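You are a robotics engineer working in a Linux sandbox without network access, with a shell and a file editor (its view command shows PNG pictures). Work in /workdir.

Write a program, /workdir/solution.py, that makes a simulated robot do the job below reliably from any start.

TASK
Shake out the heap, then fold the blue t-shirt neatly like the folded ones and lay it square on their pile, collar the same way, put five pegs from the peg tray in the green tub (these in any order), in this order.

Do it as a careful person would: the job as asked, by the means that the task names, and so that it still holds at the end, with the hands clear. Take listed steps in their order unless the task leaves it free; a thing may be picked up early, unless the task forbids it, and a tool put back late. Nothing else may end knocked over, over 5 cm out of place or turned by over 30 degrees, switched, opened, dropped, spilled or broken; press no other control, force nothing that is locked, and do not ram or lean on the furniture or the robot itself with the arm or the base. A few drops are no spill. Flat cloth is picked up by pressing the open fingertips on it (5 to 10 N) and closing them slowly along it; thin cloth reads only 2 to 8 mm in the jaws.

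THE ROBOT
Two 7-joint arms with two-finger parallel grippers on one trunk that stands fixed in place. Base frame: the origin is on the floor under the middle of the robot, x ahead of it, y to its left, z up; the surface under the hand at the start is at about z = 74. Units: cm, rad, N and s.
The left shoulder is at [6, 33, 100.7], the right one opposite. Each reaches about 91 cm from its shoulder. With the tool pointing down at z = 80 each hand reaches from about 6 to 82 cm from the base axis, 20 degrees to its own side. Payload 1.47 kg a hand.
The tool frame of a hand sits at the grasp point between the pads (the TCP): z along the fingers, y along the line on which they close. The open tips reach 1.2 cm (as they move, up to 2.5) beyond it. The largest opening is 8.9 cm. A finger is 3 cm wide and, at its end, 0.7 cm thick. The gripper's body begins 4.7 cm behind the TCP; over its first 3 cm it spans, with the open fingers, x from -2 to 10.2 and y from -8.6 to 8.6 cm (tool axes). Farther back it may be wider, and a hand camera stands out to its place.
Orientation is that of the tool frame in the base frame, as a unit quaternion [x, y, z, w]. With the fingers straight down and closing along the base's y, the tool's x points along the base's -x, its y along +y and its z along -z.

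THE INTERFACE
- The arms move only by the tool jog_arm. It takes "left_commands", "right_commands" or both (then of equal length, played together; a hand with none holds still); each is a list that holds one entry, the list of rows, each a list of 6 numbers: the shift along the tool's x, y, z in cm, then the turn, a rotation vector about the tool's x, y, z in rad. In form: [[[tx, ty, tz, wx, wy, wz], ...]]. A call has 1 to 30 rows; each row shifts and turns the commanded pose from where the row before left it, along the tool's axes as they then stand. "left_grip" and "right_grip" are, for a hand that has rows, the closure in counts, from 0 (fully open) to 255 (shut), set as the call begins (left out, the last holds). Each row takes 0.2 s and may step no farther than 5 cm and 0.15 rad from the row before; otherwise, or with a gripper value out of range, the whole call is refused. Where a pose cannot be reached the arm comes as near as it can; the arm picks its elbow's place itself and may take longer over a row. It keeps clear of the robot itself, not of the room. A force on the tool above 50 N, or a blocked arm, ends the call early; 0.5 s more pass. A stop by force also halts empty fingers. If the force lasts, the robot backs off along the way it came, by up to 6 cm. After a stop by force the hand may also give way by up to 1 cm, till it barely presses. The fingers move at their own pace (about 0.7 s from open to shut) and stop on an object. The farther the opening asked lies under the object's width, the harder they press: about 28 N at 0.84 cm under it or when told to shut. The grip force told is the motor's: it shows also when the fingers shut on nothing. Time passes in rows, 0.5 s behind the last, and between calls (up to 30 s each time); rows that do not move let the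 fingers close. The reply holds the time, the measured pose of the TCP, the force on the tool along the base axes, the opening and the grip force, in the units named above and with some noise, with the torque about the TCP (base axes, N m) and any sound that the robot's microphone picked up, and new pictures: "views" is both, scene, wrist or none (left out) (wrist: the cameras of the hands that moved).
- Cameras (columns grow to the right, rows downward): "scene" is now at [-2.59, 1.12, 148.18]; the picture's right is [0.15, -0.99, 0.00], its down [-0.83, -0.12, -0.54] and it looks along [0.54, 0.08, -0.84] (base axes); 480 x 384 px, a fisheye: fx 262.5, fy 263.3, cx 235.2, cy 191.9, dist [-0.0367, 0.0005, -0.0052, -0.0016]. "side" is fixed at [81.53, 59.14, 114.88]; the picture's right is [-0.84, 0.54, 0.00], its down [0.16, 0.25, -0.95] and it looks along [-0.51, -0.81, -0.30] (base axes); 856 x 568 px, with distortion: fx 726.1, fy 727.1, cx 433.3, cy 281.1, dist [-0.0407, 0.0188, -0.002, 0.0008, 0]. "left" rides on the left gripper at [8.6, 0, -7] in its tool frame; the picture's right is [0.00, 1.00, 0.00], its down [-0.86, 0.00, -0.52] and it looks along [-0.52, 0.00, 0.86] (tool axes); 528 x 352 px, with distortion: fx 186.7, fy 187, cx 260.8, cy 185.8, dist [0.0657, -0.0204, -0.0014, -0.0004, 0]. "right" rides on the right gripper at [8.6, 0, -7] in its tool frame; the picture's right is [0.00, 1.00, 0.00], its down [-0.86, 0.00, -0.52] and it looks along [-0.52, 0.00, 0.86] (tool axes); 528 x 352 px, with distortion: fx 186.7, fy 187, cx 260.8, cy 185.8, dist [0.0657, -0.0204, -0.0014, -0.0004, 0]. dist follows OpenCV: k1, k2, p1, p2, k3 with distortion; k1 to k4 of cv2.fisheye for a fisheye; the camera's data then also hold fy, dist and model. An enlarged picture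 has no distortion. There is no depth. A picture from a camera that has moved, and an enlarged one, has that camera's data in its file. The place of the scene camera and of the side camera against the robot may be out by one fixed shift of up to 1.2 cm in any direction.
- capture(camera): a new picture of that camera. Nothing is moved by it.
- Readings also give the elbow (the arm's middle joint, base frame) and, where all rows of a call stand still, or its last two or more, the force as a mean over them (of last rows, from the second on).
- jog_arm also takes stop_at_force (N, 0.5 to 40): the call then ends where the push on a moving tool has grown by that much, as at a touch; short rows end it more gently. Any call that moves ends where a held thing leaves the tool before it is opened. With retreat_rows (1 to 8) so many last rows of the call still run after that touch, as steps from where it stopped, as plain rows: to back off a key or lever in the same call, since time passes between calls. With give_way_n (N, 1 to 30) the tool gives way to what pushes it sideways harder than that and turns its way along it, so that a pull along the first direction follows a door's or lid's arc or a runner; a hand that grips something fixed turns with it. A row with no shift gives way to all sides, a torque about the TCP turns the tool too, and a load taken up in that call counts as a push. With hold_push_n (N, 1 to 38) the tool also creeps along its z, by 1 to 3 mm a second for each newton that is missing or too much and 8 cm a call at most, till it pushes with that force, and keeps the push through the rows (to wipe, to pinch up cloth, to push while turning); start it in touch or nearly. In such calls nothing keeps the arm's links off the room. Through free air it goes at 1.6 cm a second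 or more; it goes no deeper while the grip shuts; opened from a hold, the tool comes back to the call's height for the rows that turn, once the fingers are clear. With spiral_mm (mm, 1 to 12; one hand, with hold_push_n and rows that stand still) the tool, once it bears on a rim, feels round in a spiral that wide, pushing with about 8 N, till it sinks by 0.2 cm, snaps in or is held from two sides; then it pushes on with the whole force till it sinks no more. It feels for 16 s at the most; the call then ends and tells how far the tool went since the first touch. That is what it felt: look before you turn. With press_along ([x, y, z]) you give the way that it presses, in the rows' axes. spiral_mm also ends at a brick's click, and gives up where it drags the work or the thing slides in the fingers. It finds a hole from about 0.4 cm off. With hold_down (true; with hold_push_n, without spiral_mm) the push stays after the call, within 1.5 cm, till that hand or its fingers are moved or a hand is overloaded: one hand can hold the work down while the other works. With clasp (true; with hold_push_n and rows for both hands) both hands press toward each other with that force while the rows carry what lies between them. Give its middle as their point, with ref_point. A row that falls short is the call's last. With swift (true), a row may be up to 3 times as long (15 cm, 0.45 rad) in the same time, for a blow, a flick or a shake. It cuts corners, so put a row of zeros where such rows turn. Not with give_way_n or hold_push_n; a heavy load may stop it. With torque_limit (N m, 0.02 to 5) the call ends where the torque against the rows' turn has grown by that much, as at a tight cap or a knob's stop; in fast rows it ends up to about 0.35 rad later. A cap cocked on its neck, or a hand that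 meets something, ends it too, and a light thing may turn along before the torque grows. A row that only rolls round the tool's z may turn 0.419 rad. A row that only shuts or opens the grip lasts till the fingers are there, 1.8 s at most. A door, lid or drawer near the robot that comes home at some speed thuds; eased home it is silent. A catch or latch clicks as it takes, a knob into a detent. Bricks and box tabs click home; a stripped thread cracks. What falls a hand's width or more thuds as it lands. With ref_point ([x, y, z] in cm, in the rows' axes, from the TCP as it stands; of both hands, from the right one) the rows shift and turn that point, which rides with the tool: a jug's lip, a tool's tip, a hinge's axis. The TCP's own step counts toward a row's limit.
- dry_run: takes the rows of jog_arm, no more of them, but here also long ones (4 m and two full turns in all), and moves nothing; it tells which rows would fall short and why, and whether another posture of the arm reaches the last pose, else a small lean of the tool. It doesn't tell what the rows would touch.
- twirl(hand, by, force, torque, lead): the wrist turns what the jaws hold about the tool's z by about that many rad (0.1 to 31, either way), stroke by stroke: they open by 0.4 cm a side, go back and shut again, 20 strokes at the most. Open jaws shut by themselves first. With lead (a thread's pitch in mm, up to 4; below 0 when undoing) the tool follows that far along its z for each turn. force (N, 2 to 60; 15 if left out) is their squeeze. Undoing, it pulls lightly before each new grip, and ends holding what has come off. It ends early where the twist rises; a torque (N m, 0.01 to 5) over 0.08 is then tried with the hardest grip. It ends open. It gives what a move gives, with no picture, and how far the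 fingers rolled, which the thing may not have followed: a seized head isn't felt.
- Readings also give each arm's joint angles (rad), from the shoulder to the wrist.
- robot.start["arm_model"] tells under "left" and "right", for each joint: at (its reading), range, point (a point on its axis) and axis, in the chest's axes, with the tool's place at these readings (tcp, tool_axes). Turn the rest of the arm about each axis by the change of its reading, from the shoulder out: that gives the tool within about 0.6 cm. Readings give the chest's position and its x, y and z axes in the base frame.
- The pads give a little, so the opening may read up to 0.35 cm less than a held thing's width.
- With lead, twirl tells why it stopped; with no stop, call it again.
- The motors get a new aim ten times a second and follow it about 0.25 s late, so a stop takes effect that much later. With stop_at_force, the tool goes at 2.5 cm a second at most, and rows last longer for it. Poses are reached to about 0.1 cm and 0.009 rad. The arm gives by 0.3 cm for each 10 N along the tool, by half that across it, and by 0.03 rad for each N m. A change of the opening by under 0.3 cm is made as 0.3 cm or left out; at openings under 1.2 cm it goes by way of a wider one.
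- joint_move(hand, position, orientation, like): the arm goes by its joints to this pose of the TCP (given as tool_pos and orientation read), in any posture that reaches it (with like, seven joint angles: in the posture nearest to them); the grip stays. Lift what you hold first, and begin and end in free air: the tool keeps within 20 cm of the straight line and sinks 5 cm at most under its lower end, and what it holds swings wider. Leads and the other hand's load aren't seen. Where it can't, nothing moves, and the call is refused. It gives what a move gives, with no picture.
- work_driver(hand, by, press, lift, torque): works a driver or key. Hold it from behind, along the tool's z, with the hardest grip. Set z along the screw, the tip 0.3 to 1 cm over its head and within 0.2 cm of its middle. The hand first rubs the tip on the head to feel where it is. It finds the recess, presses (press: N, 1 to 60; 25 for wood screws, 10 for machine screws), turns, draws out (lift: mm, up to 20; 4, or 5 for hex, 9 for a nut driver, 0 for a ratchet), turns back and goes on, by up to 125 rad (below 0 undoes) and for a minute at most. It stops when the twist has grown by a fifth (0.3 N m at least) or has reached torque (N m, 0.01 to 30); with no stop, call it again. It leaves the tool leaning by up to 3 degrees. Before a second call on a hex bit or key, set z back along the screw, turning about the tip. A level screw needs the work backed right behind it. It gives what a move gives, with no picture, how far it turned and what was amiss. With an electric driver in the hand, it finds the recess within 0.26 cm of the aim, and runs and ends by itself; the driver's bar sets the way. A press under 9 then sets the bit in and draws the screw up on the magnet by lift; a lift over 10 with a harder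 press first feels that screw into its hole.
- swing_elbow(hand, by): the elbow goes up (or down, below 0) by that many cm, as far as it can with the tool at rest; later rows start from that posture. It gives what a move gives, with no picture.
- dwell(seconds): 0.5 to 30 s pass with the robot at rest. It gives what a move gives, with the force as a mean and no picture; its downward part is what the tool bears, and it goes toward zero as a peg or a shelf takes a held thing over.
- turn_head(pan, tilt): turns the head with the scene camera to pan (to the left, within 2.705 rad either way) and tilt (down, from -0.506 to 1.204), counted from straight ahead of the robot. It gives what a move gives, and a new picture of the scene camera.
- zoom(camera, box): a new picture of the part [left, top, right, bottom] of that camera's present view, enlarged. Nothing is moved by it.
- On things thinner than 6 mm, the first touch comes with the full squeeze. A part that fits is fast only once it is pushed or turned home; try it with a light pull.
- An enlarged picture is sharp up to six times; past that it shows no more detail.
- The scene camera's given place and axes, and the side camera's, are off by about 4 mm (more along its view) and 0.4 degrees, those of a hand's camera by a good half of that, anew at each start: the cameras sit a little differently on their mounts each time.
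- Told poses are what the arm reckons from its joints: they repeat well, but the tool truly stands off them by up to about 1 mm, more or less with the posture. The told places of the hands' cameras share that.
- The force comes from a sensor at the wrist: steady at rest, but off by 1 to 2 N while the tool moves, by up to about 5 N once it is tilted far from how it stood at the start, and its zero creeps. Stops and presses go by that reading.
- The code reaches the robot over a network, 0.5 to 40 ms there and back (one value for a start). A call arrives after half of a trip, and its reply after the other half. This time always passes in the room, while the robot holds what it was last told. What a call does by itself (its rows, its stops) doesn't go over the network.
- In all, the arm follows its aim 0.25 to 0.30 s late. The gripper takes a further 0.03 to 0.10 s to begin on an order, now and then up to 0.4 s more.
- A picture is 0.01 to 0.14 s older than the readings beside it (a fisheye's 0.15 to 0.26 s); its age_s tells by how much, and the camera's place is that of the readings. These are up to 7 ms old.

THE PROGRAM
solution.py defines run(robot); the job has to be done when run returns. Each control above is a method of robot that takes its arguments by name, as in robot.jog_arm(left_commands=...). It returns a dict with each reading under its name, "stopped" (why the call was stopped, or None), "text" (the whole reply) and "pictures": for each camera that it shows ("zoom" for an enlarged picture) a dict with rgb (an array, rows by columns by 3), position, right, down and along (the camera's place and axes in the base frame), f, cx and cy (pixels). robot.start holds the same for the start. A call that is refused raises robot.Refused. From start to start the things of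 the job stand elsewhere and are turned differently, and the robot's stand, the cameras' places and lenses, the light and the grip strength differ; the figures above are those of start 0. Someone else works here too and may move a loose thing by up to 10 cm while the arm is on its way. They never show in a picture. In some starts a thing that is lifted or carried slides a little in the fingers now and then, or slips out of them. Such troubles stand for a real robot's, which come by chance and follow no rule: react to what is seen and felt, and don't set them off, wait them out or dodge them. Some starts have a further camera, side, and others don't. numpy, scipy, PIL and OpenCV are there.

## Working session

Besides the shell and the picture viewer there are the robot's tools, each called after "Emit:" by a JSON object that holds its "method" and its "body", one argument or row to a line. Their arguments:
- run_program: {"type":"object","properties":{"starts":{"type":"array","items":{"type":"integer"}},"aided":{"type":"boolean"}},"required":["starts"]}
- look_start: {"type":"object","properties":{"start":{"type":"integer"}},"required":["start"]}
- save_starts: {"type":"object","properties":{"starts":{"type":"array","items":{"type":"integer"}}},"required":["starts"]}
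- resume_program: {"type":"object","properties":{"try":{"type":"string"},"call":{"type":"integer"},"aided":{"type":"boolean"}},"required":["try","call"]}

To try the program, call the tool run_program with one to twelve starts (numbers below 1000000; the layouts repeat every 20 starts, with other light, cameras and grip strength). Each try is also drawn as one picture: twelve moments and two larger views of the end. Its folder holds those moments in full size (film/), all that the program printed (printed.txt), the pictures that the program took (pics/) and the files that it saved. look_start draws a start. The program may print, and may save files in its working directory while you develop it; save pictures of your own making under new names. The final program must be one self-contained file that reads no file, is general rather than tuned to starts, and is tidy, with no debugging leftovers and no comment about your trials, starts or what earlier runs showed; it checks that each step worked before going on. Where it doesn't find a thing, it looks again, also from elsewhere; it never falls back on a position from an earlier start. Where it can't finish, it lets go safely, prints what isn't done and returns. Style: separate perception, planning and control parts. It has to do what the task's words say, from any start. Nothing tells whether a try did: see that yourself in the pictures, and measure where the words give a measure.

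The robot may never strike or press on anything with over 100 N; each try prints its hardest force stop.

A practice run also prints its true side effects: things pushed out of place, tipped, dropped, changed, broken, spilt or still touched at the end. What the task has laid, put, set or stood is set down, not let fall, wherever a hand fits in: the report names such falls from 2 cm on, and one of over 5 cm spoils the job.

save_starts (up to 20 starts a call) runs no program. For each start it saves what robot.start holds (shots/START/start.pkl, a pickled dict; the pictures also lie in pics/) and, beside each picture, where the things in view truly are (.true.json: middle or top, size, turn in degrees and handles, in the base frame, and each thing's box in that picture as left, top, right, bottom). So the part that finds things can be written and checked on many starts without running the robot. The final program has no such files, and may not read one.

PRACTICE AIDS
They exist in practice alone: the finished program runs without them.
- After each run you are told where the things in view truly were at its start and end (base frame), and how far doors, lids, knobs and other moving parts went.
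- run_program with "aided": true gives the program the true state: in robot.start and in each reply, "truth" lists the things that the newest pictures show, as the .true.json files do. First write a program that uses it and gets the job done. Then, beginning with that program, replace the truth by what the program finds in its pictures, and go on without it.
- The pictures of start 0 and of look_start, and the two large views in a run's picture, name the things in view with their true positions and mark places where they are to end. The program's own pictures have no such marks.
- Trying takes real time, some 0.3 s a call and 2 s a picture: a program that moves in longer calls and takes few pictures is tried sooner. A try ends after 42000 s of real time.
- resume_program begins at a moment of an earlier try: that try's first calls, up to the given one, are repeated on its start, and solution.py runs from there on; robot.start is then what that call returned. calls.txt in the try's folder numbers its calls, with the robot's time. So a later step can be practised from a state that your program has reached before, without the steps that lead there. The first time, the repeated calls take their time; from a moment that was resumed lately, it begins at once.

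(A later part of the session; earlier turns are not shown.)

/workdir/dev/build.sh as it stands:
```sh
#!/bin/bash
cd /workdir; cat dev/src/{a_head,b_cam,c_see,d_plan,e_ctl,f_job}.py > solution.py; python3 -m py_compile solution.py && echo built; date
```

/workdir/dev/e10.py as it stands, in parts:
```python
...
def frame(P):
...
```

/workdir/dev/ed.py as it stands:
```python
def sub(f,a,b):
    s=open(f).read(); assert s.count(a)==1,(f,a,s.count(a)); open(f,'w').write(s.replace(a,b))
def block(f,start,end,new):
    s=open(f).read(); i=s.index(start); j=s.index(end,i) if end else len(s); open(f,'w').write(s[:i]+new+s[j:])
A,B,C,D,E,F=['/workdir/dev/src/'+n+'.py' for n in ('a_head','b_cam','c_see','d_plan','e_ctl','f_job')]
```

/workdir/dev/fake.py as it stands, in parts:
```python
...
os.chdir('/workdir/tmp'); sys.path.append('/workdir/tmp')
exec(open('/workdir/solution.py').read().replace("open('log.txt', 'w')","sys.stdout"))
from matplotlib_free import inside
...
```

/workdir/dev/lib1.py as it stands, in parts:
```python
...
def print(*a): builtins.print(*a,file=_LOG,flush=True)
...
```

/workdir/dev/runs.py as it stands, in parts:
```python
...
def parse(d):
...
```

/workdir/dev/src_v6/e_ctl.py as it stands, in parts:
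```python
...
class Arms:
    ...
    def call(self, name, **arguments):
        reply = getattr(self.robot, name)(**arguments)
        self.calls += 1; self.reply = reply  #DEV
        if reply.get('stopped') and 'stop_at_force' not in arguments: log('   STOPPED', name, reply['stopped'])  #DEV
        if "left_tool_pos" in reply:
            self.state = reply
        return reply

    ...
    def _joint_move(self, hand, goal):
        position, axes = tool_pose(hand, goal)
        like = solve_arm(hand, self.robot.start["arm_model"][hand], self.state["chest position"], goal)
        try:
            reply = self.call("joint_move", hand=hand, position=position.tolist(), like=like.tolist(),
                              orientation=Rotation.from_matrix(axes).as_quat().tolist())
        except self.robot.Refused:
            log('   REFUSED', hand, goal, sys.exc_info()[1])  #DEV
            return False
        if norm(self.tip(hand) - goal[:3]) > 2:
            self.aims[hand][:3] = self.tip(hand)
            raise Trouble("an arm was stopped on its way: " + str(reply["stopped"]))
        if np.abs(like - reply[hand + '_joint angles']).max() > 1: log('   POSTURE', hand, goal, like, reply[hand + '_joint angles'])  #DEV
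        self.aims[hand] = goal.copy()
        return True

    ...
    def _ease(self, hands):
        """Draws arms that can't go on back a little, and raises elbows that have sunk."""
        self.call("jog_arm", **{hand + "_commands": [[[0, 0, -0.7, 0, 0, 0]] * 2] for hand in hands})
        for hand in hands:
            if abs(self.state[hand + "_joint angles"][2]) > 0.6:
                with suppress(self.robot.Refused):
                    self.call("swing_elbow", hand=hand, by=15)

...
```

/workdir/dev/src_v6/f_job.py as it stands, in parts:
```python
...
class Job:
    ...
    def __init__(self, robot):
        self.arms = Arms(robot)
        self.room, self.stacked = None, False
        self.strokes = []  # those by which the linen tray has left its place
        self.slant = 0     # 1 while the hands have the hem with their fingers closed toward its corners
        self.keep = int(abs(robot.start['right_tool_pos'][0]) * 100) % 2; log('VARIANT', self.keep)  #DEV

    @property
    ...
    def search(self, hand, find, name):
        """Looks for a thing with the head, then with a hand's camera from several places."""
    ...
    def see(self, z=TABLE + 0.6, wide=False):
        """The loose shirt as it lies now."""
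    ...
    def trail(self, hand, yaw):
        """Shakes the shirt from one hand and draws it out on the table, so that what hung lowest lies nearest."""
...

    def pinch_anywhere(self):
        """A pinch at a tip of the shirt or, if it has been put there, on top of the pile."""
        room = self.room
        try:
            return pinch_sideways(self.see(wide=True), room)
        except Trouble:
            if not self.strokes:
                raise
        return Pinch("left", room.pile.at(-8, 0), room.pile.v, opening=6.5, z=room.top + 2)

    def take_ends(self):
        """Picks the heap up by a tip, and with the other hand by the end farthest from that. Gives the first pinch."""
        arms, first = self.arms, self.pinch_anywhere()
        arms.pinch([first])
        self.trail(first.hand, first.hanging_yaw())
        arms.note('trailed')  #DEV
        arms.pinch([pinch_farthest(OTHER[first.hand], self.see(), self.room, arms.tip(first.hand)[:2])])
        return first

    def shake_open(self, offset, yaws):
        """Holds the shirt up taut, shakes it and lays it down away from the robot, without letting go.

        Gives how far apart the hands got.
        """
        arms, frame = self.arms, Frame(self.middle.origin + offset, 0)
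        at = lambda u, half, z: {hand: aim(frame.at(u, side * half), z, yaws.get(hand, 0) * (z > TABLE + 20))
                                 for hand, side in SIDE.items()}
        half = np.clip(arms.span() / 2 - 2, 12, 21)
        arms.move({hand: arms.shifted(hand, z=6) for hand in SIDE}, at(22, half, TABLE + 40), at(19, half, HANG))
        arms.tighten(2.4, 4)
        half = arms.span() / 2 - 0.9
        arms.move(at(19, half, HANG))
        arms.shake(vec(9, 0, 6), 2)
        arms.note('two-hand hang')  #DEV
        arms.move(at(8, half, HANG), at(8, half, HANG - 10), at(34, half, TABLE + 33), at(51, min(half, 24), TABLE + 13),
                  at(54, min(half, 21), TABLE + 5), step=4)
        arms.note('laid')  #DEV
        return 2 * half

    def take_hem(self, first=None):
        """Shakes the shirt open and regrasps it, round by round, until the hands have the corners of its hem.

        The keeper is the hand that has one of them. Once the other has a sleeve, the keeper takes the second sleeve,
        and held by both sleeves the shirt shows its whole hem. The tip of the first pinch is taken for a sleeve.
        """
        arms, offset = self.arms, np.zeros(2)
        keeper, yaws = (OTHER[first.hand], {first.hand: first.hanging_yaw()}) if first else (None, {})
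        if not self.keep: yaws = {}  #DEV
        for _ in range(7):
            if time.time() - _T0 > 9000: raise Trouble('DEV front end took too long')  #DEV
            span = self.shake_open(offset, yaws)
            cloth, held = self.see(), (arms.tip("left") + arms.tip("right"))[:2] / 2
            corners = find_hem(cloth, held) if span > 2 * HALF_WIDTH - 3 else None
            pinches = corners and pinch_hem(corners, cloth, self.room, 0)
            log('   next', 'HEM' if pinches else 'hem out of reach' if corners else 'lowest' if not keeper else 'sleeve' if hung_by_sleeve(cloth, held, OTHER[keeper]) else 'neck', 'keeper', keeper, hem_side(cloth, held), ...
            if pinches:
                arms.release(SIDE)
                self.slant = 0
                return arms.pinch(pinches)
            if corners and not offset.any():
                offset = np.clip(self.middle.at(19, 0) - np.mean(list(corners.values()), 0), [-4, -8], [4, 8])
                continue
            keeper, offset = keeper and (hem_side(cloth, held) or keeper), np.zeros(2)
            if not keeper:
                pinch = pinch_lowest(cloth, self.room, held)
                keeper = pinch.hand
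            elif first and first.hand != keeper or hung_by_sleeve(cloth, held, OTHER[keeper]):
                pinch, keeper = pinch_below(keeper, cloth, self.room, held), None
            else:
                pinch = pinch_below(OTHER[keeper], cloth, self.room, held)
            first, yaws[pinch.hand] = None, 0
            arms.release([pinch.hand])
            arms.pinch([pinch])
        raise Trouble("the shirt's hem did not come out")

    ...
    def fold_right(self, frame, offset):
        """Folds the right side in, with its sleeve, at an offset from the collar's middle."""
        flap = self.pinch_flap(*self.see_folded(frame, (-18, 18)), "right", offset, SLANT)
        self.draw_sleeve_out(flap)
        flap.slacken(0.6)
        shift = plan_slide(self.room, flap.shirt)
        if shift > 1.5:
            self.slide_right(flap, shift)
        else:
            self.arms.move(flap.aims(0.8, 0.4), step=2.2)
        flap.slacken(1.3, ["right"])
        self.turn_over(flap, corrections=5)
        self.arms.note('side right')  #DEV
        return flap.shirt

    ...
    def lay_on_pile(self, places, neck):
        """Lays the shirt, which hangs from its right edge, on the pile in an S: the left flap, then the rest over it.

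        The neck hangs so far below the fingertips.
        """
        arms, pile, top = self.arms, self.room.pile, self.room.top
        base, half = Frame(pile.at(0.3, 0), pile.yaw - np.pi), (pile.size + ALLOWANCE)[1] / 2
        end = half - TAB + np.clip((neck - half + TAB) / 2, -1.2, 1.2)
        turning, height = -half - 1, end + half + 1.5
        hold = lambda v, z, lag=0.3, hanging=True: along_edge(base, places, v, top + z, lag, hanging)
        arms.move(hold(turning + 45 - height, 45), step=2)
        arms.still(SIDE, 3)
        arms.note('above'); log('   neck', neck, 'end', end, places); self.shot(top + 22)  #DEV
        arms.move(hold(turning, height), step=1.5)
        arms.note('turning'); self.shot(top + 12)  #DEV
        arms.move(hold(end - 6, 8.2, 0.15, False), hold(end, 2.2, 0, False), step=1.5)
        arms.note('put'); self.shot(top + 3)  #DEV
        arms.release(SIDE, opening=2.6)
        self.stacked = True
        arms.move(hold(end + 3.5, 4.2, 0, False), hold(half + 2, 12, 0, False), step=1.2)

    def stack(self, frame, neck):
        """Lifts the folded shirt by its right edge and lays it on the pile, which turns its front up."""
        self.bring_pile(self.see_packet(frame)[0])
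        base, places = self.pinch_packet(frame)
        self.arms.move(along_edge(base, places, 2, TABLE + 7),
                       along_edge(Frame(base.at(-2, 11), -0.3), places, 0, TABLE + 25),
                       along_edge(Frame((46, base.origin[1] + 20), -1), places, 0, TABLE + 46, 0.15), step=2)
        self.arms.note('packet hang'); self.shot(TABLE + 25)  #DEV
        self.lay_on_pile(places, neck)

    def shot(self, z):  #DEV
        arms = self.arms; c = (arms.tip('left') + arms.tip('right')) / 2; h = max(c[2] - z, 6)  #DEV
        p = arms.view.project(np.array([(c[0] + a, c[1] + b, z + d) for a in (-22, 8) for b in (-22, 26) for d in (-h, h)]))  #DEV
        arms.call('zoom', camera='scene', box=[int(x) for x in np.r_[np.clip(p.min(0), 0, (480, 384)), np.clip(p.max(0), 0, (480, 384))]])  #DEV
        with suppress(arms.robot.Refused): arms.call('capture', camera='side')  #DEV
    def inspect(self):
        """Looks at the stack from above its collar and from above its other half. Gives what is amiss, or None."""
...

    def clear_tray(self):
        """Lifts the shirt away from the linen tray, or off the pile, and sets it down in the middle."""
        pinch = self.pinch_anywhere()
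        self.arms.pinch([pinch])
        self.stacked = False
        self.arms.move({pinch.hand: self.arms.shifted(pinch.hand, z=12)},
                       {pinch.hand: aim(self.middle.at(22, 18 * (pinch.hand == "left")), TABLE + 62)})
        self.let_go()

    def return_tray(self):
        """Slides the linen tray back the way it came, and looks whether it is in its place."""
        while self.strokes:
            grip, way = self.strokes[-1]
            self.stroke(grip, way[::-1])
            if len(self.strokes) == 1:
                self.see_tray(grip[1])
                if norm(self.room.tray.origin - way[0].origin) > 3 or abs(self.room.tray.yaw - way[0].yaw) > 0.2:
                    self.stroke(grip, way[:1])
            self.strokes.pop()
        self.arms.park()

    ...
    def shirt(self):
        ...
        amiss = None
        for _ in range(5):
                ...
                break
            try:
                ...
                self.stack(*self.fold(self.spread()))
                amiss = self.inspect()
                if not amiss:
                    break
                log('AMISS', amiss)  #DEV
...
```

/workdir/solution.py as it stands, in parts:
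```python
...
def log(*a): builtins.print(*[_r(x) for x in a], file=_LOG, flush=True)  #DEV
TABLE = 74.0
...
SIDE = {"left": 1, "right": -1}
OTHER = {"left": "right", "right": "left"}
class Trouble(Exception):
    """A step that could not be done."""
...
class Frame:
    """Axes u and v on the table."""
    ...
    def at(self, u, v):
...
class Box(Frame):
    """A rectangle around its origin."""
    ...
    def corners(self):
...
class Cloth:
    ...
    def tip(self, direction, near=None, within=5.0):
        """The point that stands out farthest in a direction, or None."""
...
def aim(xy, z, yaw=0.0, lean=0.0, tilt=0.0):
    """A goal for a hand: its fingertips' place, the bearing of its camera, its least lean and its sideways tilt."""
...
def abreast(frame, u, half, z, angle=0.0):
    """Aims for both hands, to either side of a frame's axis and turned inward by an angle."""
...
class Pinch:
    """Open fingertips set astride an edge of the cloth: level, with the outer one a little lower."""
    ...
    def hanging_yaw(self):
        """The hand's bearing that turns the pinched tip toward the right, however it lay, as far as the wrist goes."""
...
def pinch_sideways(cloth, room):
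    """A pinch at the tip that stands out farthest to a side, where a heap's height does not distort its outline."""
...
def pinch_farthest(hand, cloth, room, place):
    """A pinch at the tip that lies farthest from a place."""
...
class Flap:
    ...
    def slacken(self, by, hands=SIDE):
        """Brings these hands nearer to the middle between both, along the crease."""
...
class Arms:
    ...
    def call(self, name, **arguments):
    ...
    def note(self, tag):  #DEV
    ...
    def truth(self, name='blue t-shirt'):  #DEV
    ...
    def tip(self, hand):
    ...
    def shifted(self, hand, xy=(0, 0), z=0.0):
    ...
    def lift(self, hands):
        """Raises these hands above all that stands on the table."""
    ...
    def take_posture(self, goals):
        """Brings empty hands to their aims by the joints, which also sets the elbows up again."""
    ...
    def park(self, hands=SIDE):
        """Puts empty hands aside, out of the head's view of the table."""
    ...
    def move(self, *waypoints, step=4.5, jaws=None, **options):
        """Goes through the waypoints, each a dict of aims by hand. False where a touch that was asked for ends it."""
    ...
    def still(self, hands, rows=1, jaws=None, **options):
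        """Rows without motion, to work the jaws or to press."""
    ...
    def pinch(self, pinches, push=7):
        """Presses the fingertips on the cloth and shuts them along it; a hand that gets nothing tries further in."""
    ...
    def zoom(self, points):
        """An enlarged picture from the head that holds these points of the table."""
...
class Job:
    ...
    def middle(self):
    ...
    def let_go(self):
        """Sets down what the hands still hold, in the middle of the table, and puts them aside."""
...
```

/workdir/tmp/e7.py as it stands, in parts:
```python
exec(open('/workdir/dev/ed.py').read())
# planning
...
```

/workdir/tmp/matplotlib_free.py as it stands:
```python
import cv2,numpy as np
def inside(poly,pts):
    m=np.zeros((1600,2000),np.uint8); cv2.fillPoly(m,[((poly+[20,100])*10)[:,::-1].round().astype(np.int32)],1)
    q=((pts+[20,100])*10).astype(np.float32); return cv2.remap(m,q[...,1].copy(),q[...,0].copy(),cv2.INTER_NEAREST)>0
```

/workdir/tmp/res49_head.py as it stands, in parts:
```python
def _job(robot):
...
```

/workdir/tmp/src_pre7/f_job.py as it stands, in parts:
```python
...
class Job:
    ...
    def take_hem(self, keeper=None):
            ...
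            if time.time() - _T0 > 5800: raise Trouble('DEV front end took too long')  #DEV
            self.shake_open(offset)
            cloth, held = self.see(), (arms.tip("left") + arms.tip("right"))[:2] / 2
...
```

View /workdir/tmp/a.png

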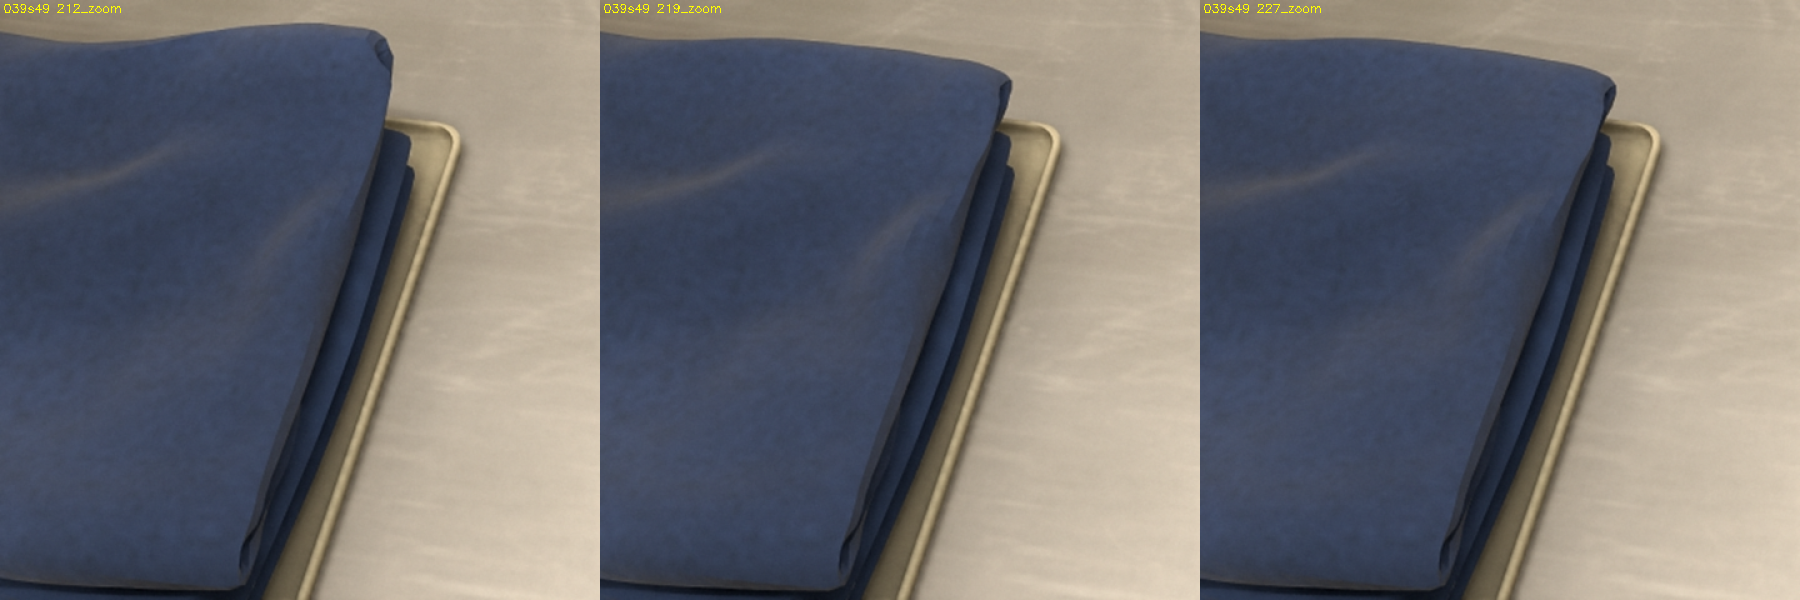

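```bash
cd /workdir && cat > tmp/exp.py <<'EOF'

def _all(job, tag):
    arms = job.arms
    arms.park()
    arms.zoom(Box(job.room.pile.origin, 0, (40, 44)).corners()); arms.note(tag); log('    ', arms.truth())
    arms.call('capture', camera='side')

def run(robot):
    job = _job(robot); arms = job.arms; top = job.room.top; pile = job.room.pile
    base = Frame(pile.at(0.3, 0), pile.yaw - np.pi)
    _all(job, 'before')
    def pat(us, v):
        hold = lambda z: {hand: aim(base.at(u, v), top + z, base.yaw) for hand, u in zip(SIDE, us)}
        arms.move(hold(7), jaws=dict.fromkeys(SIDE, 0))
        arms.move(hold(3.5), hold(1.6), step=1.5, stop_at_force=4)
        arms.note('pat')
        arms.move(hold(7), step=2.5)
    arms.take_posture({hand: aim(base.at(u, 12), top + 14, base.yaw) for hand, u in zip(SIDE, (-7, 15))})
    pat((-7, 15), 12)
    pat((-13, 9), 12)
    _all(job, 'edge')
    arms.take_posture({hand: aim(base.at(u, 12), top + 14, base.yaw) for hand, u in zip(SIDE, (-7, 15))})
    pat((-1, 21), 11)
    pat((-16, 4), 11)
    pat((-2, 20), 4)
    pat((-8, 14), 5)
    pat((-17, 3), 4)
    _all(job, 'middle')
    arms.pinch([Pinch("left", pile.at(-8, 0), pile.v, opening=6.5, z=top + 2)])
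    arms.move({"left": arms.shifted("left", z=12)}, {"left": aim(job.middle.at(22, 18), TABLE + 62)})
    arms.note('lifted'); arms.call('capture', camera='scene')
    job.let_go()
    arms.call('capture', camera='scene'); arms.note('let go')
EOF
cat tmp/solution_v6.py tmp/res49_head.py tmp/exp.py > solution.py; python3 -m py_compile solution.py
```

```text
(no output)
```

Emit:
{"method": "resume_program", "body": {
  "try": "038_start49",
  "call": 174,
  "aided": true
}}

```text
start 49: the program ran to its end; ended at 444 s after 53 calls; force stops 0; side effects: ts linen was pushed out of place; picture: runs/040_start49/film.png
truly, at the start (base frame, cm): blue t-shirt middle [56.3, 15.1, 78.4], its own corners (two of the hem, then the upper outer ends) [[65.8, 16.0, 74.5], [55.3, 13.3, 74.2], [64.3, 27.8, 75.1], [63.3, 9.2, 74.1]], the middle of its top edge [45.4, 18.3, 74.5], 12% lying open; peg middle [39.9, -36.3, 75.3], turned -76.0 degrees; tub top [56.7, -28.7, 74.4], turned -89.0 degrees; peg middle [39.0, -28.3, 75.3], turned -75.0 degrees; peg middle [37.4, -24.6, 75.3], turned -82.0 degrees; peg middle [38.2, -32.6, 75.3], turned -83.0 degrees; peg middle [35.7, -20.9, 75.3], turned -73.0 degrees; green tub middle [56.7, -28.7, 77.0], turned -89.0 degrees; peg tray middle [38.2, -28.5, 74.6], turned -78.0 degrees
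truly, at the end (base frame, cm): blue t-shirt middle [70.9, 7.6, 77.5], its own corners (two of the hem, then the upper outer ends) [[72.6, 7.3, 74.1], [72.4, -3.4, 76.2], [76.7, 11.3, 77.2], [71.0, 10.7, 75.8]], the middle of its top edge [76.6, 0.8, 74.1], 13% lying open; peg middle [39.9, -36.3, 75.3], turned -76.0 degrees; tub top [56.7, -28.7, 74.4], turned -89.0 degrees; peg middle [39.0, -28.3, 75.3], turned -75.0 degrees; peg middle [37.4, -24.6, 75.3], turned -82.0 degrees; peg middle [38.2, -32.6, 75.3], turned -83.0 degrees; peg middle [35.7, -20.9, 75.3], turned -73.0 degrees; folded t-shirt middle [45.4, 44.0, 77.4], turned 0.0 degrees; folded t-shirt middle [45.4, 45.3, 75.4], turned -1.0 degrees; linen tray middle [45.3, 44.3, 74.6], turned 0.0 degrees; peg tray middle [38.2, -28.5, 74.6], turned -78.0 degrees; green tub middle [56.7, -28.7, 77.0], turned -89.0 degrees
```

```bash
cd /workdir; cat runs/040_start49/log.txt | sed -E 's/j1j3.*//; s/hem \[\[.*open/open/' | cut -c1-230; ls runs/040_start49/pics/*.png | tr '\n' ' '; python3 dev/mont.py 3 600 runs/040_start49/pics/*zoom.png $(ls runs/040_start49/pics/*scene.png | tail -2)
```

```text
VARIANT 0
[3 339.8s 2555] before L [ 41.9  48.  102. ] 8.03 [ 0.8  0.  -0.1] R [ 42. -32. 102.] 2.77 [ 0.5 -0.2  0.5] 
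      open 0.28 top 84.3
     {'name': 'blue t-shirt', 'centre': [46.7, 42.1, 79.8], 'corners': [[34.0, 59.5, 80.7], [33.4, 26.1, 79.8], [59.6, 26.9, 83.1], [59.1, 58.5, 80.4]], 'top_z': 84.3, 'own_corners': [[43.3, 54.6, 78.5], [58.3, 54.7, 80.5], [43.1,
[8 351.2s 2600] pat L [57.8 50.8 80. ] 0.0 [0.6 0.1 0.7] R [57.9 28.7 80. ] 0.0 [ 0.6 -0.4  2. ] 
      open 0.28 top 82.2
[11 358.0s 2651] pat L [57.8 56.7 80. ] 0.0 [0.5 0.2 0.5] R [57.8 34.8 80.2] 0.0 [ 0.4 -0.8  4.6] 
      open 0.28 top 82.8
[16 368.8s 2679] edge L [ 42.  48. 102.] 0.0 [0.7 0.  0. ] R [ 42.1 -31.9 102. ] 0.0 [ 0.6 -0.4  0.3] 
      open 0.28 top 82.6
     {'name': 'blue t-shirt', 'centre': [46.8, 42.1, 79.7], 'corners': [[34.0, 59.5, 80.7], [33.4, 26.1, 79.8], [60.1, 26.9, 81.7], [59.5, 58.6, 80.1]], 'top_z': 82.6, 'own_corners': [[43.3, 54.6, 78.5], [58.3, 54.6, 80.1], [43.1,
[21 379.8s 2713] pat L [56.8 44.9 80. ] 0.0 [0.6 0.1 1. ] R [56.7 22.8 80. ] 0.0 [ 0.4 -0.4  0.7] 
      open 0.28 top 82.7
[24 386.0s 2769] pat L [56.7 59.7 81.6] 0.0 [ 0.5  0.  -0.7] R [56.8 39.8 82. ] 0.0 [ 0.7 -1.3  2.1] 
      open 0.28 top 82.2
[27 392.3s 2800] pat L [49.8 45.8 79.9] 0.0 [ 0.5 -0.1 -0.1] R [49.8 23.8 79.9] 0.0 [ 0.1 -0.3  0.5] 
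      open 0.28 top 82.4
[30 398.8s 2838] pat L [50.8 51.8 79.9] 0.0 [ 0.5 -0.1 -0.2] R [50.8 29.8 80. ] 0.0 [ 0.6 -0.5  1. ] 
      open 0.28 top 82.4
[33 404.9s 2876] pat L [49.7 60.8 79.9] 0.0 [ 0.6  0.1 -0.3] R [49.8 40.8 80.1] 0.0 [ 0.1 -1.   3.8] 
      open 0.28 top 82.6
[38 415.7s 2903] middle L [ 42.  48. 102.] 0.0 [ 0.9  0.3 -0.6] R [ 42. -32. 102.] 0.0 [ 0.5 -0.1  0.4] 
      open 0.28 top 82.5
     {'name': 'blue t-shirt', 'centre': [46.8, 42.0, 79.6], 'corners': [[34.1, 59.5, 80.7], [33.4, 26.1, 79.8], [59.7, 26.6, 81.5], [59.5, 58.5, 80.1]], 'top_z': 82.5, 'own_corners': [[43.3, 54.6, 78.5], [58.3, 54.6, 80.1], [43.0,
   pinch [['left', array([45.8, 35.5]), 90.0, 0.0, -0.07]]
[43 425.1s 2980] shut L [46.  35.5 79.3] 0.7 [1.6 0.8 6.6] R [ 42. -32. 102.] 0.0 [ 0.3 -0.1  0.5] 
      open 0.26 top 83.5
[44 430.5s 3059] lifted L [ 49.   22.7 135.6] 0.63 [ 0.   0.3 -1.2] R [ 42. -32. 102.] 0.0 [ 0.3 -0.2  0.3] 
      open 0.1 top 138.2
[53 444.4s 3233] let go L [ 42.2  47.9 102. ] 3.11 [ 0.8  0.2 -0.5] R [ 42. -32. 102.] 3.07 [ 0.4 -0.4  0.4] 
      open 0.13 top 83.5
runs/040_start49/pics/209_side.png runs/040_start49/pics/210_scene.png runs/040_start49/pics/212_zoom.png runs/040_start49/pics/213_side.png runs/040_start49/pics/226_zoom.png runs/040_start49/pics/227_side.png runs/040_start49/pics/250_zoom.png runs/040_start49/pics/251_side.png runs/040_start49/pics/258_scene.png runs/040_start49/pics/266_scene.png 
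```

View /workdir/tmp/a.png

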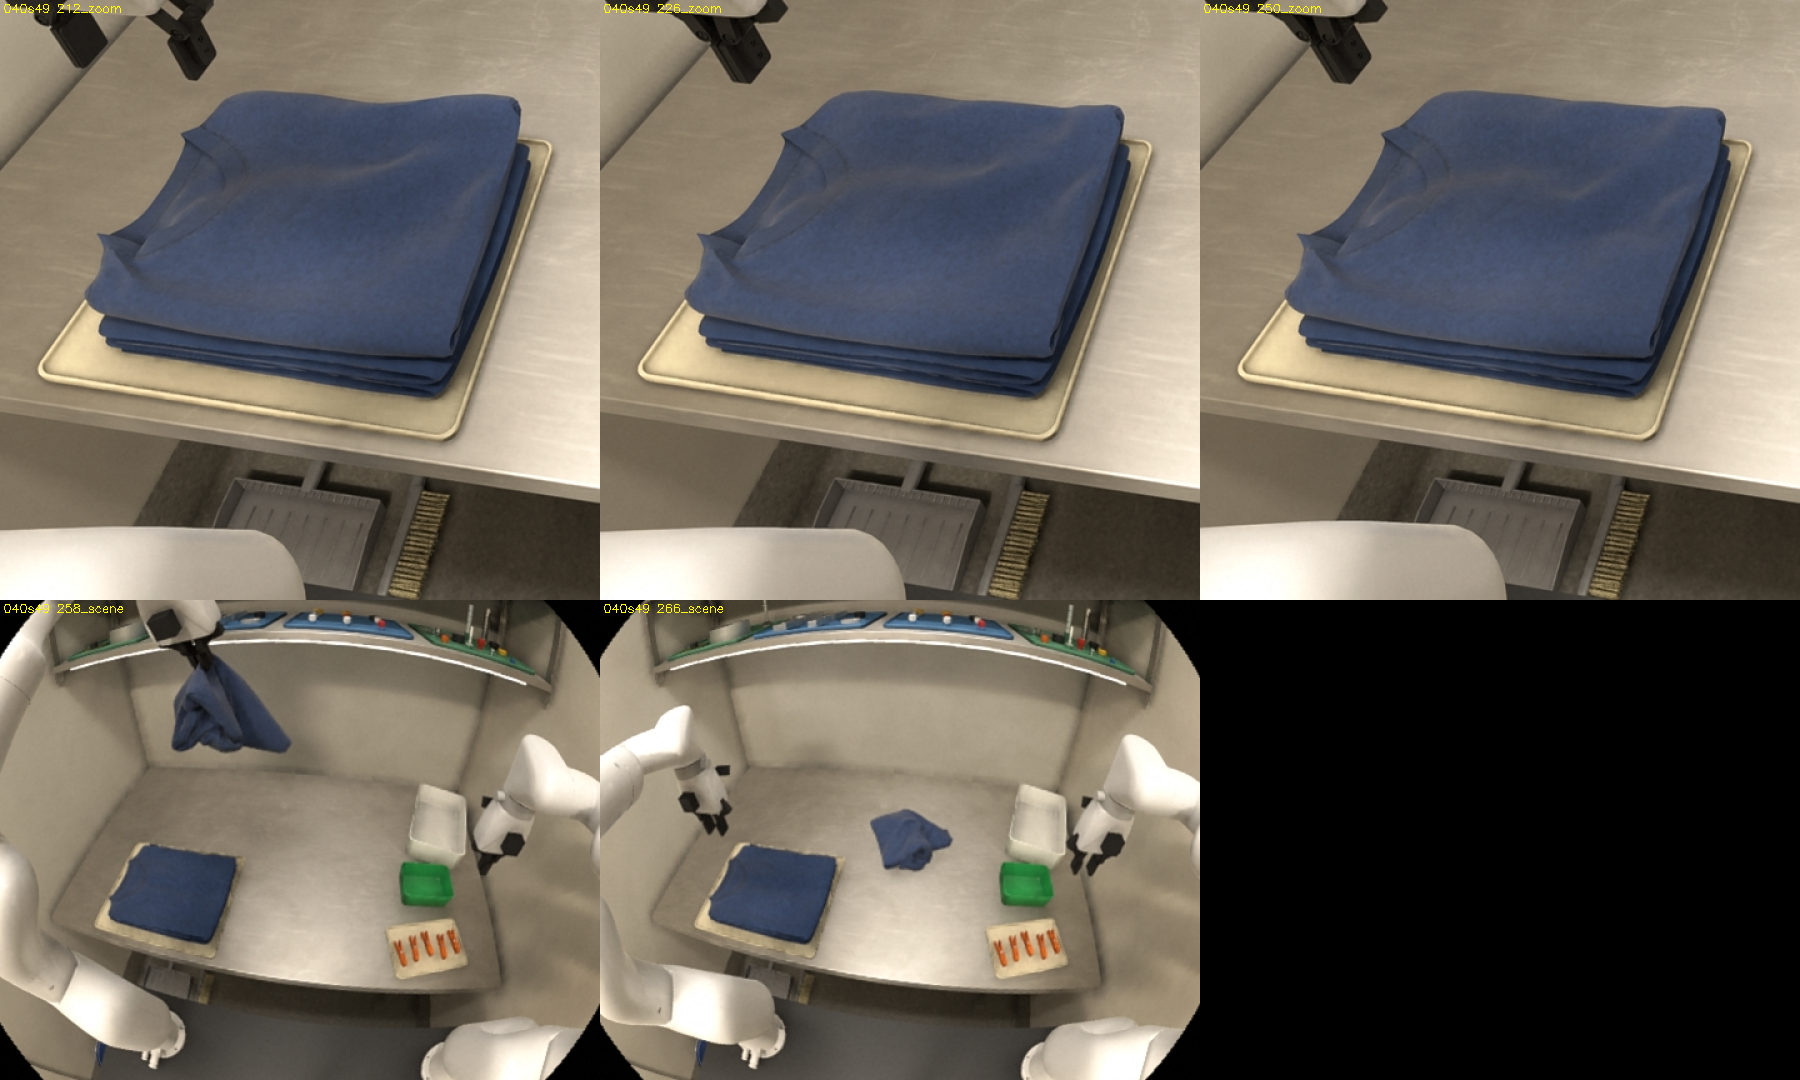

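```bash
cd /workdir && python3 - <<'EOF'
exec(open('/workdir/dev/ed.py').read())
# drop the yaw variant
sub(F,'''        self.keep = int(abs(robot.start['right_tool_pos'][0]) * 100) % 2; log('VARIANT', self.keep)  #DEV
''','''        self.fault = int(abs(robot.start['right_tool_pos'][0]) * 100) % 4; log('VARIANT', self.fault)  #DEV

    def inject(self, number, hand=None):  #DEV
        if self.fault == number:  #DEV
            self.fault = None; log('INJECT', number, hand)  #DEV
            if hand: self.arms.still([hand], jaws=3); self.arms.still([hand], 4); self.arms.still([hand], jaws=0); raise Trouble('injected slip')  #DEV
            return True  #DEV
''')
sub(F,'def shake_open(self, offset, yaws):','def shake_open(self, offset):')
sub(F,'''        at = lambda u, half, z: {hand: aim(frame.at(u, side * half), z, yaws.get(hand, 0) * (z > TABLE + 20))
                                 for hand, side in SIDE.items()}
''','''        at = lambda u, half, z: abreast(frame, u, half, z)
''')
sub(F,'''        arms, offset = self.arms, np.zeros(2)
        keeper, yaws = (OTHER[first.hand], {first.hand: first.hanging_yaw()}) if first else (None, {})
        if not self.keep: yaws = {}  #DEV
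''','''        arms, offset, keeper = self.arms, np.zeros(2), OTHER.get(first)
''')
sub(F,'self.shake_open(offset, yaws)','self.shake_open(offset)')
sub(F,'elif first and first.hand != keeper or','elif first == OTHER[keeper] or')
sub(F,'            first, yaws[pinch.hand] = None, 0\n','            first = None\n')
sub(F,'''        and held by both sleeves the shirt shows its whole hem. The tip of the first pinch is taken for a sleeve.''',
      '''        and held by both sleeves the shirt shows its whole hem. The hand that came first is taken to have a sleeve.''')
block(F,'    def pinch_anywhere(self):','    def shake_open(','''    def take_ends(self):
        """Picks the heap up by a tip, and with the other hand by the end farthest from that. Gives the first hand."""
        arms, first = self.arms, pinch_sideways(self.see(wide=True), self.room)
        arms.pinch([first])
        self.trail(first.hand, first.hanging_yaw())
        arms.note('trailed')  #DEV
        arms.pinch([pinch_farthest(OTHER[first.hand], self.see(), self.room, arms.tip(first.hand)[:2])])
        return first.hand

''')
block(F,'    def clear_tray(self):','    def return_tray(','''    def clear_tray(self):
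        """Lifts the shirt away from the linen tray, or off the pile, and sets it down in the middle."""
        arms, room = self.arms, self.room
        if not self.stacked:
            with suppress(Trouble):
                arms.pinch([pinch_sideways(self.see(wide=True), room)])
        if not arms.holding:
            arms.lift(SIDE)
            arms.park(["right"])
            arms.pinch([Pinch("left", room.pile.at(-8, 0), room.pile.v, opening=6.5, z=room.top + 2)])
        self.stacked = False
        hand, = arms.holding
        arms.move({hand: arms.shifted(hand, z=12)}, {hand: aim(self.middle.at(22, 18 * (hand == "left")), TABLE + 62)})
        arms.note('cleared'); arms.call('capture', camera='scene')  #DEV
        self.let_go()

''')
sub(F,'''        arms.move(hold(end + 3.5, 4.2, 0, False), hold(half + 2, 12, 0, False), step=1.2)
''','''        arms.move(hold(end + 3.5, 4.2, 0, False), hold(half + 2, 12, 0, False), step=1.2)
        arms.call('capture', camera='scene'); arms.note('unpatted'); log('     ', arms.truth())  #DEV
        arms.move(hold(half - 2.2, 7, 0, False), jaws=dict.fromkeys(SIDE, 0))
        arms.move(hold(half - 2.2, 1.2, 0, False), step=1.5, stop_at_force=3)
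        arms.note('patted')  #DEV
''')
sub(F,'''        The neck hangs so far below the fingertips.
''','''        The neck hangs so far below the fingertips. In the end they pat down the places that they have pinched.
''')
# faults (development only)
sub(F,'''                amiss = self.inspect()
''','''                amiss = self.inspect()
                if self.inject(0): amiss = 'injected'  #DEV
''')
sub(F,'''        arms.note('above'); log(''','''        self.inject(1, 'right')  #DEV
        arms.note('above'); log(''')
sub(F,'''        flap.slacken(1.3, ["right"])
''','''        self.inject(2, 'left')  #DEV
        flap.slacken(1.3, ["right"])
''')
sub(F,'''        self.arms.note('packet hang'); self.shot(TABLE + 25)  #DEV
''','''        self.arms.note('packet hang'); self.shot(TABLE + 25)  #DEV
        if self.fault == 3: self.arms.still(['left'], jaws=3); self.inject(3, 'right')  #DEV
''')
s=open(F).read().replace('> 9000','> 16000').replace('> 10500','> 17000').replace('> 5500','> 12000'); open(F,'w').write(s)
EOF
cat > dev/strip.py <<'EOF'
# writes the final solution.py: the sources without development lines
import re,subprocess,py_compile
src=''.join(open(f'/workdir/dev/src/{n}.py').read() for n in ('a_head','b_cam','c_see','d_plan','e_ctl','f_job'))
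out=[l for l in src.split('\n') if not l.rstrip().endswith('#DEV')]
text='\n'.join(out)
text=re.sub(r'\n{4,}','\n\n\n',text); text=re.sub(r'\n\n\n(    (def|@|#))',r'\n\n\1',text).rstrip()+'\n'
open('/workdir/solution.py','w').write(text); py_compile.compile('/workdir/solution.py',doraise=True)
print('lines',text.count('\n'),'longest',max(map(len,text.split('\n'))))
for w in ('log(','DEV','truth','note(','_T0','sys.','open('): 
    if re.search(r'(?<![\w.])'+re.escape(w),text): print('LEFT',w)
import ast
tree=ast.parse(text)
names=[n.name for n in ast.walk(tree) if isinstance(n,(ast.FunctionDef,ast.ClassDef))]+[t.id for n in tree.body if isinstance(n,ast.Assign) for tt in n.targets for t in ast.walk(tt) if isinstance(t,ast.Name)]
names+=[a.asname or a.name for n in tree.body if isinstance(n,(ast.Import,ast.ImportFrom)) for a in n.names]
for n in names:
    if len(re.findall(r'\b'+n+r'\b',text))<2 and n not in('run',): print('UNUSED',n)
EOF
python3 dev/strip.py; python3 -m pyflakes solution.py 2>&1 | head; bash dev/build.sh; grep -n "def take_hem" -A 36 dev/src/f_job.py | cut -c1-150
```

```text
lines 1742 longest 127
python3.13: No module named pyflakes
built
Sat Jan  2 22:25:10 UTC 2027
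154:    def take_hem(self, first=None):
155-        """Shakes the shirt open and regrasps it, round by round, until the hands have the corners of its hem.
156-
157-        The keeper is the hand that has one of them. Once the other has a sleeve, the keeper takes the second sleeve,
158-        and held by both sleeves the shirt shows its whole hem. The hand that came first is taken to have a sleeve.
159-        """
160-        arms, offset, keeper = self.arms, np.zeros(2), OTHER.get(first)
161-        for _ in range(7):
162-            if time.time() - _T0 > 16000: raise Trouble('DEV front end took too long')  #DEV
163-            span = self.shake_open(offset)
164-            cloth, held = self.see(), (arms.tip("left") + arms.tip("right"))[:2] / 2
165-            corners = find_hem(cloth, held) if span > 2 * HALF_WIDTH - 3 else None
166-            pinches = corners and pinch_hem(corners, cloth, self.room, 0)
167-            log('   next', 'HEM' if pinches else 'hem out of reach' if corners else 'lowest' if not keeper else 'sleeve' if hung_by_sleeve(cloth, 
168-            if pinches:
169-                arms.release(SIDE)
170-                self.slant = 0
171-                return arms.pinch(pinches)
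172-            if corners and not offset.any():
173-                offset = np.clip(self.middle.at(19, 0) - np.mean(list(corners.values()), 0), [-4, -8], [4, 8])
174-                continue
175-            keeper, offset = keeper and (hem_side(cloth, held) or keeper), np.zeros(2)
176-            if not keeper:
177-                pinch = pinch_lowest(cloth, self.room, held)
178-                keeper = pinch.hand
179-            elif first == OTHER[keeper] or hung_by_sleeve(cloth, held, OTHER[keeper]):
180-                pinch, keeper = pinch_below(keeper, cloth, self.room, held), None
181-            else:
182-                pinch = pinch_below(OTHER[keeper], cloth, self.room, held)
183-            first = None
184-            arms.release([pinch.hand])
185-            arms.pinch([pinch])
186-        raise Trouble("the shirt's hem did not come out")
187-
188-    def hang_by_hem(self, lane):
189-        """Lifts the shirt by its hem, pulls that straight and shakes it. Gives half the distance between the hands."""
190-        arms, foot, inward = self.arms, Frame((self.room.edge, lane.origin[1]), 0), self.slant * QUARTER
```

```bash
cd /workdir && python3 - <<'EOF'
exec(open('/workdir/dev/ed.py').read())
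sub(E,'''        reply = getattr(self.robot, name)(**arguments)
''','''        try:
            reply = getattr(self.robot, name)(**arguments)
        except self.robot.Refused as refusal:
            raise Trouble(f"the robot refused a call: {refusal}") from refusal
''')
sub(E,'''        except self.robot.Refused:
            log(''','''        except Trouble:
            log(''')
sub(E,'with suppress(self.robot.Refused):','with suppress(Trouble):')
s=open(F).read().replace('suppress(arms.robot.Refused)','suppress(Trouble)'); open(F,'w').write(s)
sub(F,'        hand, = arms.holding\n','        hand = min(arms.holding)\n')
EOF
bash dev/build.sh; cat dev/fake.py | head -80; cd /workdir/tmp && timeout 400 python3 /workdir/dev/fake.py 2>&1 | tail -15 | cut -c1-200
```

```text
built
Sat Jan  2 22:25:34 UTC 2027
# kinematic fake robot with painted pictures: only to catch typos / logic slips
import sys,pickle,os,inspect
os.chdir('/workdir/tmp'); sys.path.append('/workdir/tmp')
exec(open('/workdir/solution.py').read().replace("open('log.txt', 'w')","sys.stdout"))
from matplotlib_free import inside
HP=[(1.8, 0), (1.4, 4.5), (-0.3, 7.1), (2.0, 8.6), (6.3, 21), (14,29), (26, 26.7), (26.5, 23.3),(68, 23.3)]
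PATTERN=resample(np.array([(u, -v) for u, v in HP] + HP[:0:-1]), 0.7)
class Fake:
    class Refused(Exception): pass
    def __init__(s,n):
        s.start=pickle.load(open(f'/workdir/shots/{n}/start.pkl','rb')); s.st={k:v for k,v in s.start.items() if k not in('pictures','truth')}
        s.P={h:[vec(*s.st[h+'_tool_pos']),Rotation.from_quat(s.st[h+'_orientation']).as_matrix()] for h in SIDE}
        s.pile=Box((52,60),0.05,(34,27)); s.tray=Box((52,60),0.05,(39,34)); s.pt=Box((38,-28),0.1,(15,21)); s.tub=Box((56,-26),0.1,(12,15))
        s.pegs=[Box(s.pt.at(0,8-4*i),0.1,(7.4,1.6)) for i in range(5)]
        s.cloth=Box((50,5),0.3,(26,22)).corners(); s.rows=0; s.lays=0; s.shirt=None; s.stacked=False
    def stack(s): return [f.function for f in inspect.stack()]
    def reply(s,pics={},stopped=None):
        for h in SIDE:
            s.st[h+'_tool_pos']=s.P[h][0].tolist(); s.st[h+'_orientation']=Rotation.from_matrix(s.P[h][1]).as_quat().tolist()
            s.st[h+'_elbow']=[5,45*SIDE[h],125]
        sp=norm(s.tip('left')-s.tip('right')); ac=unit(s.tip('left')-s.tip('right')); S=s.stack()
        lim=43.5 if 'hang_by_hem' in S else 64 if 'stretch' in S else 60 if 'shake_open' in S else 41
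        f=max(0,sp-lim)*0.8; s.st['left_force']=(-ac*f).tolist(); s.st['right_force']=(ac*f).tolist()
        s.st['clock']=round(s.st['clock'],1)
        return dict(s.st,pictures=pics,stopped=stopped,text='')
    def tip(s,h): return s.P[h][0]+TIP*s.P[h][1][:,2]
    def jog_arm(s,**a):
        S=s.stack(); stopped=None; n=set()
        assert set(a)<= {'left_commands','right_commands','left_grip','right_grip','stop_at_force','hold_push_n','press_along','swift','views'},a
        json.dumps(a)
        for h in SIDE:
            if h+'_grip' in a:
                assert h+'_commands' in a,('grip without rows',h); g=a[h+'_grip']; assert 0<=g<=255
                o=float(np.interp(g,[0,100,120,140,245,255],[8.87,5.4,4.75,4,0.1,0]))
                if o<1:
                    o=1.56 if 'move_peg' in S else 0.5 if 'slide_tray' in S else 0 if 'survey' in S else 0.5
                    if 'move_peg' in S: s.pegs.sort(key=lambda p:norm(p.origin-s.tip(h)[:2])); print('   FAKE peg off',s.pegs[0].local(s.tip(h)[:2])); s.pegs.pop(0)
                s.st[h+'_opening']=o
            if h+'_commands' in a:
                rows=a[h+'_commands'][0]; n.add(len(rows)); assert 1<=len(rows)<=30
                for r in rows:
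                    k=3 if a.get('swift') else 1
                    assert norm(r[:3])<=5*k and norm(r[3:])<=0.15*k,r
                    H=lambda: Frame(s.tip(h)[:2],bearing(s.P[h][1][:2,0])); h0=H(); d=s.P[h][1]@vec(*r[:3]); s.P[h][0]=s.P[h][0]+d; s.P[h][1]=s.P[h][1]@turn(r[3:]); h1=H()
                    if 'slide_tray' in S and s.st[h+'_opening']<1: s.tray,s.pile=[Box(h1.at(*h0.local(b.origin)),b.yaw+wrap(h1.yaw-h0.yaw),b.size) for b in (s.tray,s.pile)]
                    if 'survey' in S and s.tip(h)[2]<78.4: s.P[h][0][2]+=78.4-s.tip(h)[2]; stopped='force'; break
        assert len(n)==1; s.st['clock']+=0.2*n.pop()+0.5
        return s.reply(stopped=stopped)
    def joint_move(s,hand,position,orientation,like):
        s.P[hand]=[vec(*position),Rotation.from_quat(orientation).as_matrix()]; s.st[hand+'_joint angles']=like; s.st['clock']+=2.5
        return s.reply()
    def script(s):
        S=s.stack(); mid=(s.tip('left')+s.tip('right'))[:2]/2
        if 'take_ends' in S and s.st['clock']>45: s.cloth=Box((50,8),0.1,(44,16)).corners()
        elif 'take_hem' in S:
            s.lays+=1
            s.cloth=Frame((104,10),np.pi).at(*PATTERN.T)
            if 'corner' in sys.argv: s.cloth=np.array([(78,30),(78,-10),(38,-6),(60,10.)])
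            elif s.lays<2: s.cloth=np.array([(78,30),(78,-10),(55,-12),(38,0.),(42,24)])
        elif 'change_hands' in S: s.cloth=Frame((52.8,59),-QUARTER).at(*PATTERN.T)
        elif 'spread' in S and 'take_ends' not in S:
            yaw=wrap(bearing(s.tip('left')-s.tip('right'))-QUARTER); s.shirt=Frame(mid-52*heading(yaw),yaw); s.cloth=s.shirt.at(*PATTERN.T)
        elif 'follow' in S or 'see_folded' in S or 'see_packet' in S:
            if 'slide_right' in S: s.shirt=Frame((s.shirt.origin[0],s.tip('right')[1]+18.7),0.02)
            p=PATTERN.copy(); s.n=getattr(s,'n',0)+1; p[:,0]=np.minimum(p[:,0],{1:38,2:33.5}.get(s.n,35.1))
            if 'turn_over' in S and 'fold_right' in S: s.folds=1
            k=2 if 'see_packet' in S else getattr(s,'folds',0)
            if k>0: p[:,1]=np.maximum(p[:,1],-10.0)
            if k>1: p[:,1]=np.minimum(p[:,1],13.3)
            s.cloth=s.shirt.at(*p.T)
        elif 'inspect' in S: s.cloth=None
        if 'see_packet' in S: s.n=5
    def render(s,place,axes,f,w,h):
        s.script()
        X,Y=np.meshgrid(np.arange(w)-w/2,np.arange(h)-h/2); D=np.stack([X/f,Y/f,np.ones_like(X)],-1)@axes
        at=lambda z:(place+D*((z-place[2])/np.minimum(D[...,2:],-1e-3)))[...,:2]
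        im=np.full((h,w,3),(200,200,200),np.uint8); im[at(74)[...,0]<24]=(90,90,90)
        for b,z,c in [(s.tray,75.2,(205,200,170)),(s.pt,75.2,(205,200,170))]: im[b.gap(at(z))<0]=c
        if s.cloth is not None: im[inside(s.cloth,at(74.6))]=(50,80,150)
        for b,z,c in [(s.pile,78.1,(50,80,150)),(s.tub,80,(60,150,70))]+[(p,75.8,(220,120,40)) for p in s.pegs]: im[b.gap(at(z))<0]=c
   loose pegs 3 done 2
   FAKE peg off [-0.  0.]
[334 522.8s 23] peg L [ 42.  48. 102.] 8.0 [ -1.6 -30.  -10.7] R [ 38.  -28.   74.8] 1.56 [ 1.6 30.  10.7] j1j3 [-0.2 -0.2] [0. 0.]
[339 527.4s 23] in tub L [ 42.  48. 102.] 8.0 [  5.5 -28.9 -10.6] R [ 56.  -26.   74.8] 1.56 [-5.5 28.9 10.6] j1j3 [-0.2 -0.2] [0. 0.]
   loose pegs 2 done 3
   FAKE peg off [-0. -0.]
[348 535.5s 24] peg L [ 42.  48. 102.] 8.0 [ -1.5 -33.  -11.2] R [ 38.4 -32.   74.8] 1.56 [ 1.5 33.  11.2] j1j3 [-0.2 -0.2] [0. 0.]
[353 540.1s 24] in tub L [ 42.  48. 102.] 8.0 [  5.6 -29.9 -10.8] R [ 56.1 -27.3  74.8] 1.56 [-5.6 29.9 10.8] j1j3 [-0.2 -0.2] [0. 0.]
   loose pegs 1 done 4
   FAKE peg off [-0.  0.]
[362 548.2s 24] peg L [ 42.  48. 102.] 8.0 [ -1.4 -36.  -11.7] R [ 38.8 -36.   74.8] 1.56 [ 1.4 36.  11.7] j1j3 [-0.2 -0.2] [0. 0.]
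[367 552.8s 24] in tub L [ 42.  48. 102.] 8.0 [  5.3 -27.9 -10.4] R [ 55.9 -24.7  74.8] 1.56 [-5.3 27.9 10.4] j1j3 [-0.2 -0.2] [0. 0.]
   loose pegs 0 done 5
[371 557.1s 25] end L [ 42.  48. 102.] 8.0 [ -0.  -31.2  -0. ] R [ 42. -32. 102.] 2.66 [ 0.  31.2  0. ] j1j3 [-0.2 -0.2] [0. 0.]
rows 557.1 tray <[52.  59.9] 2.9 [39. 34.]>
```

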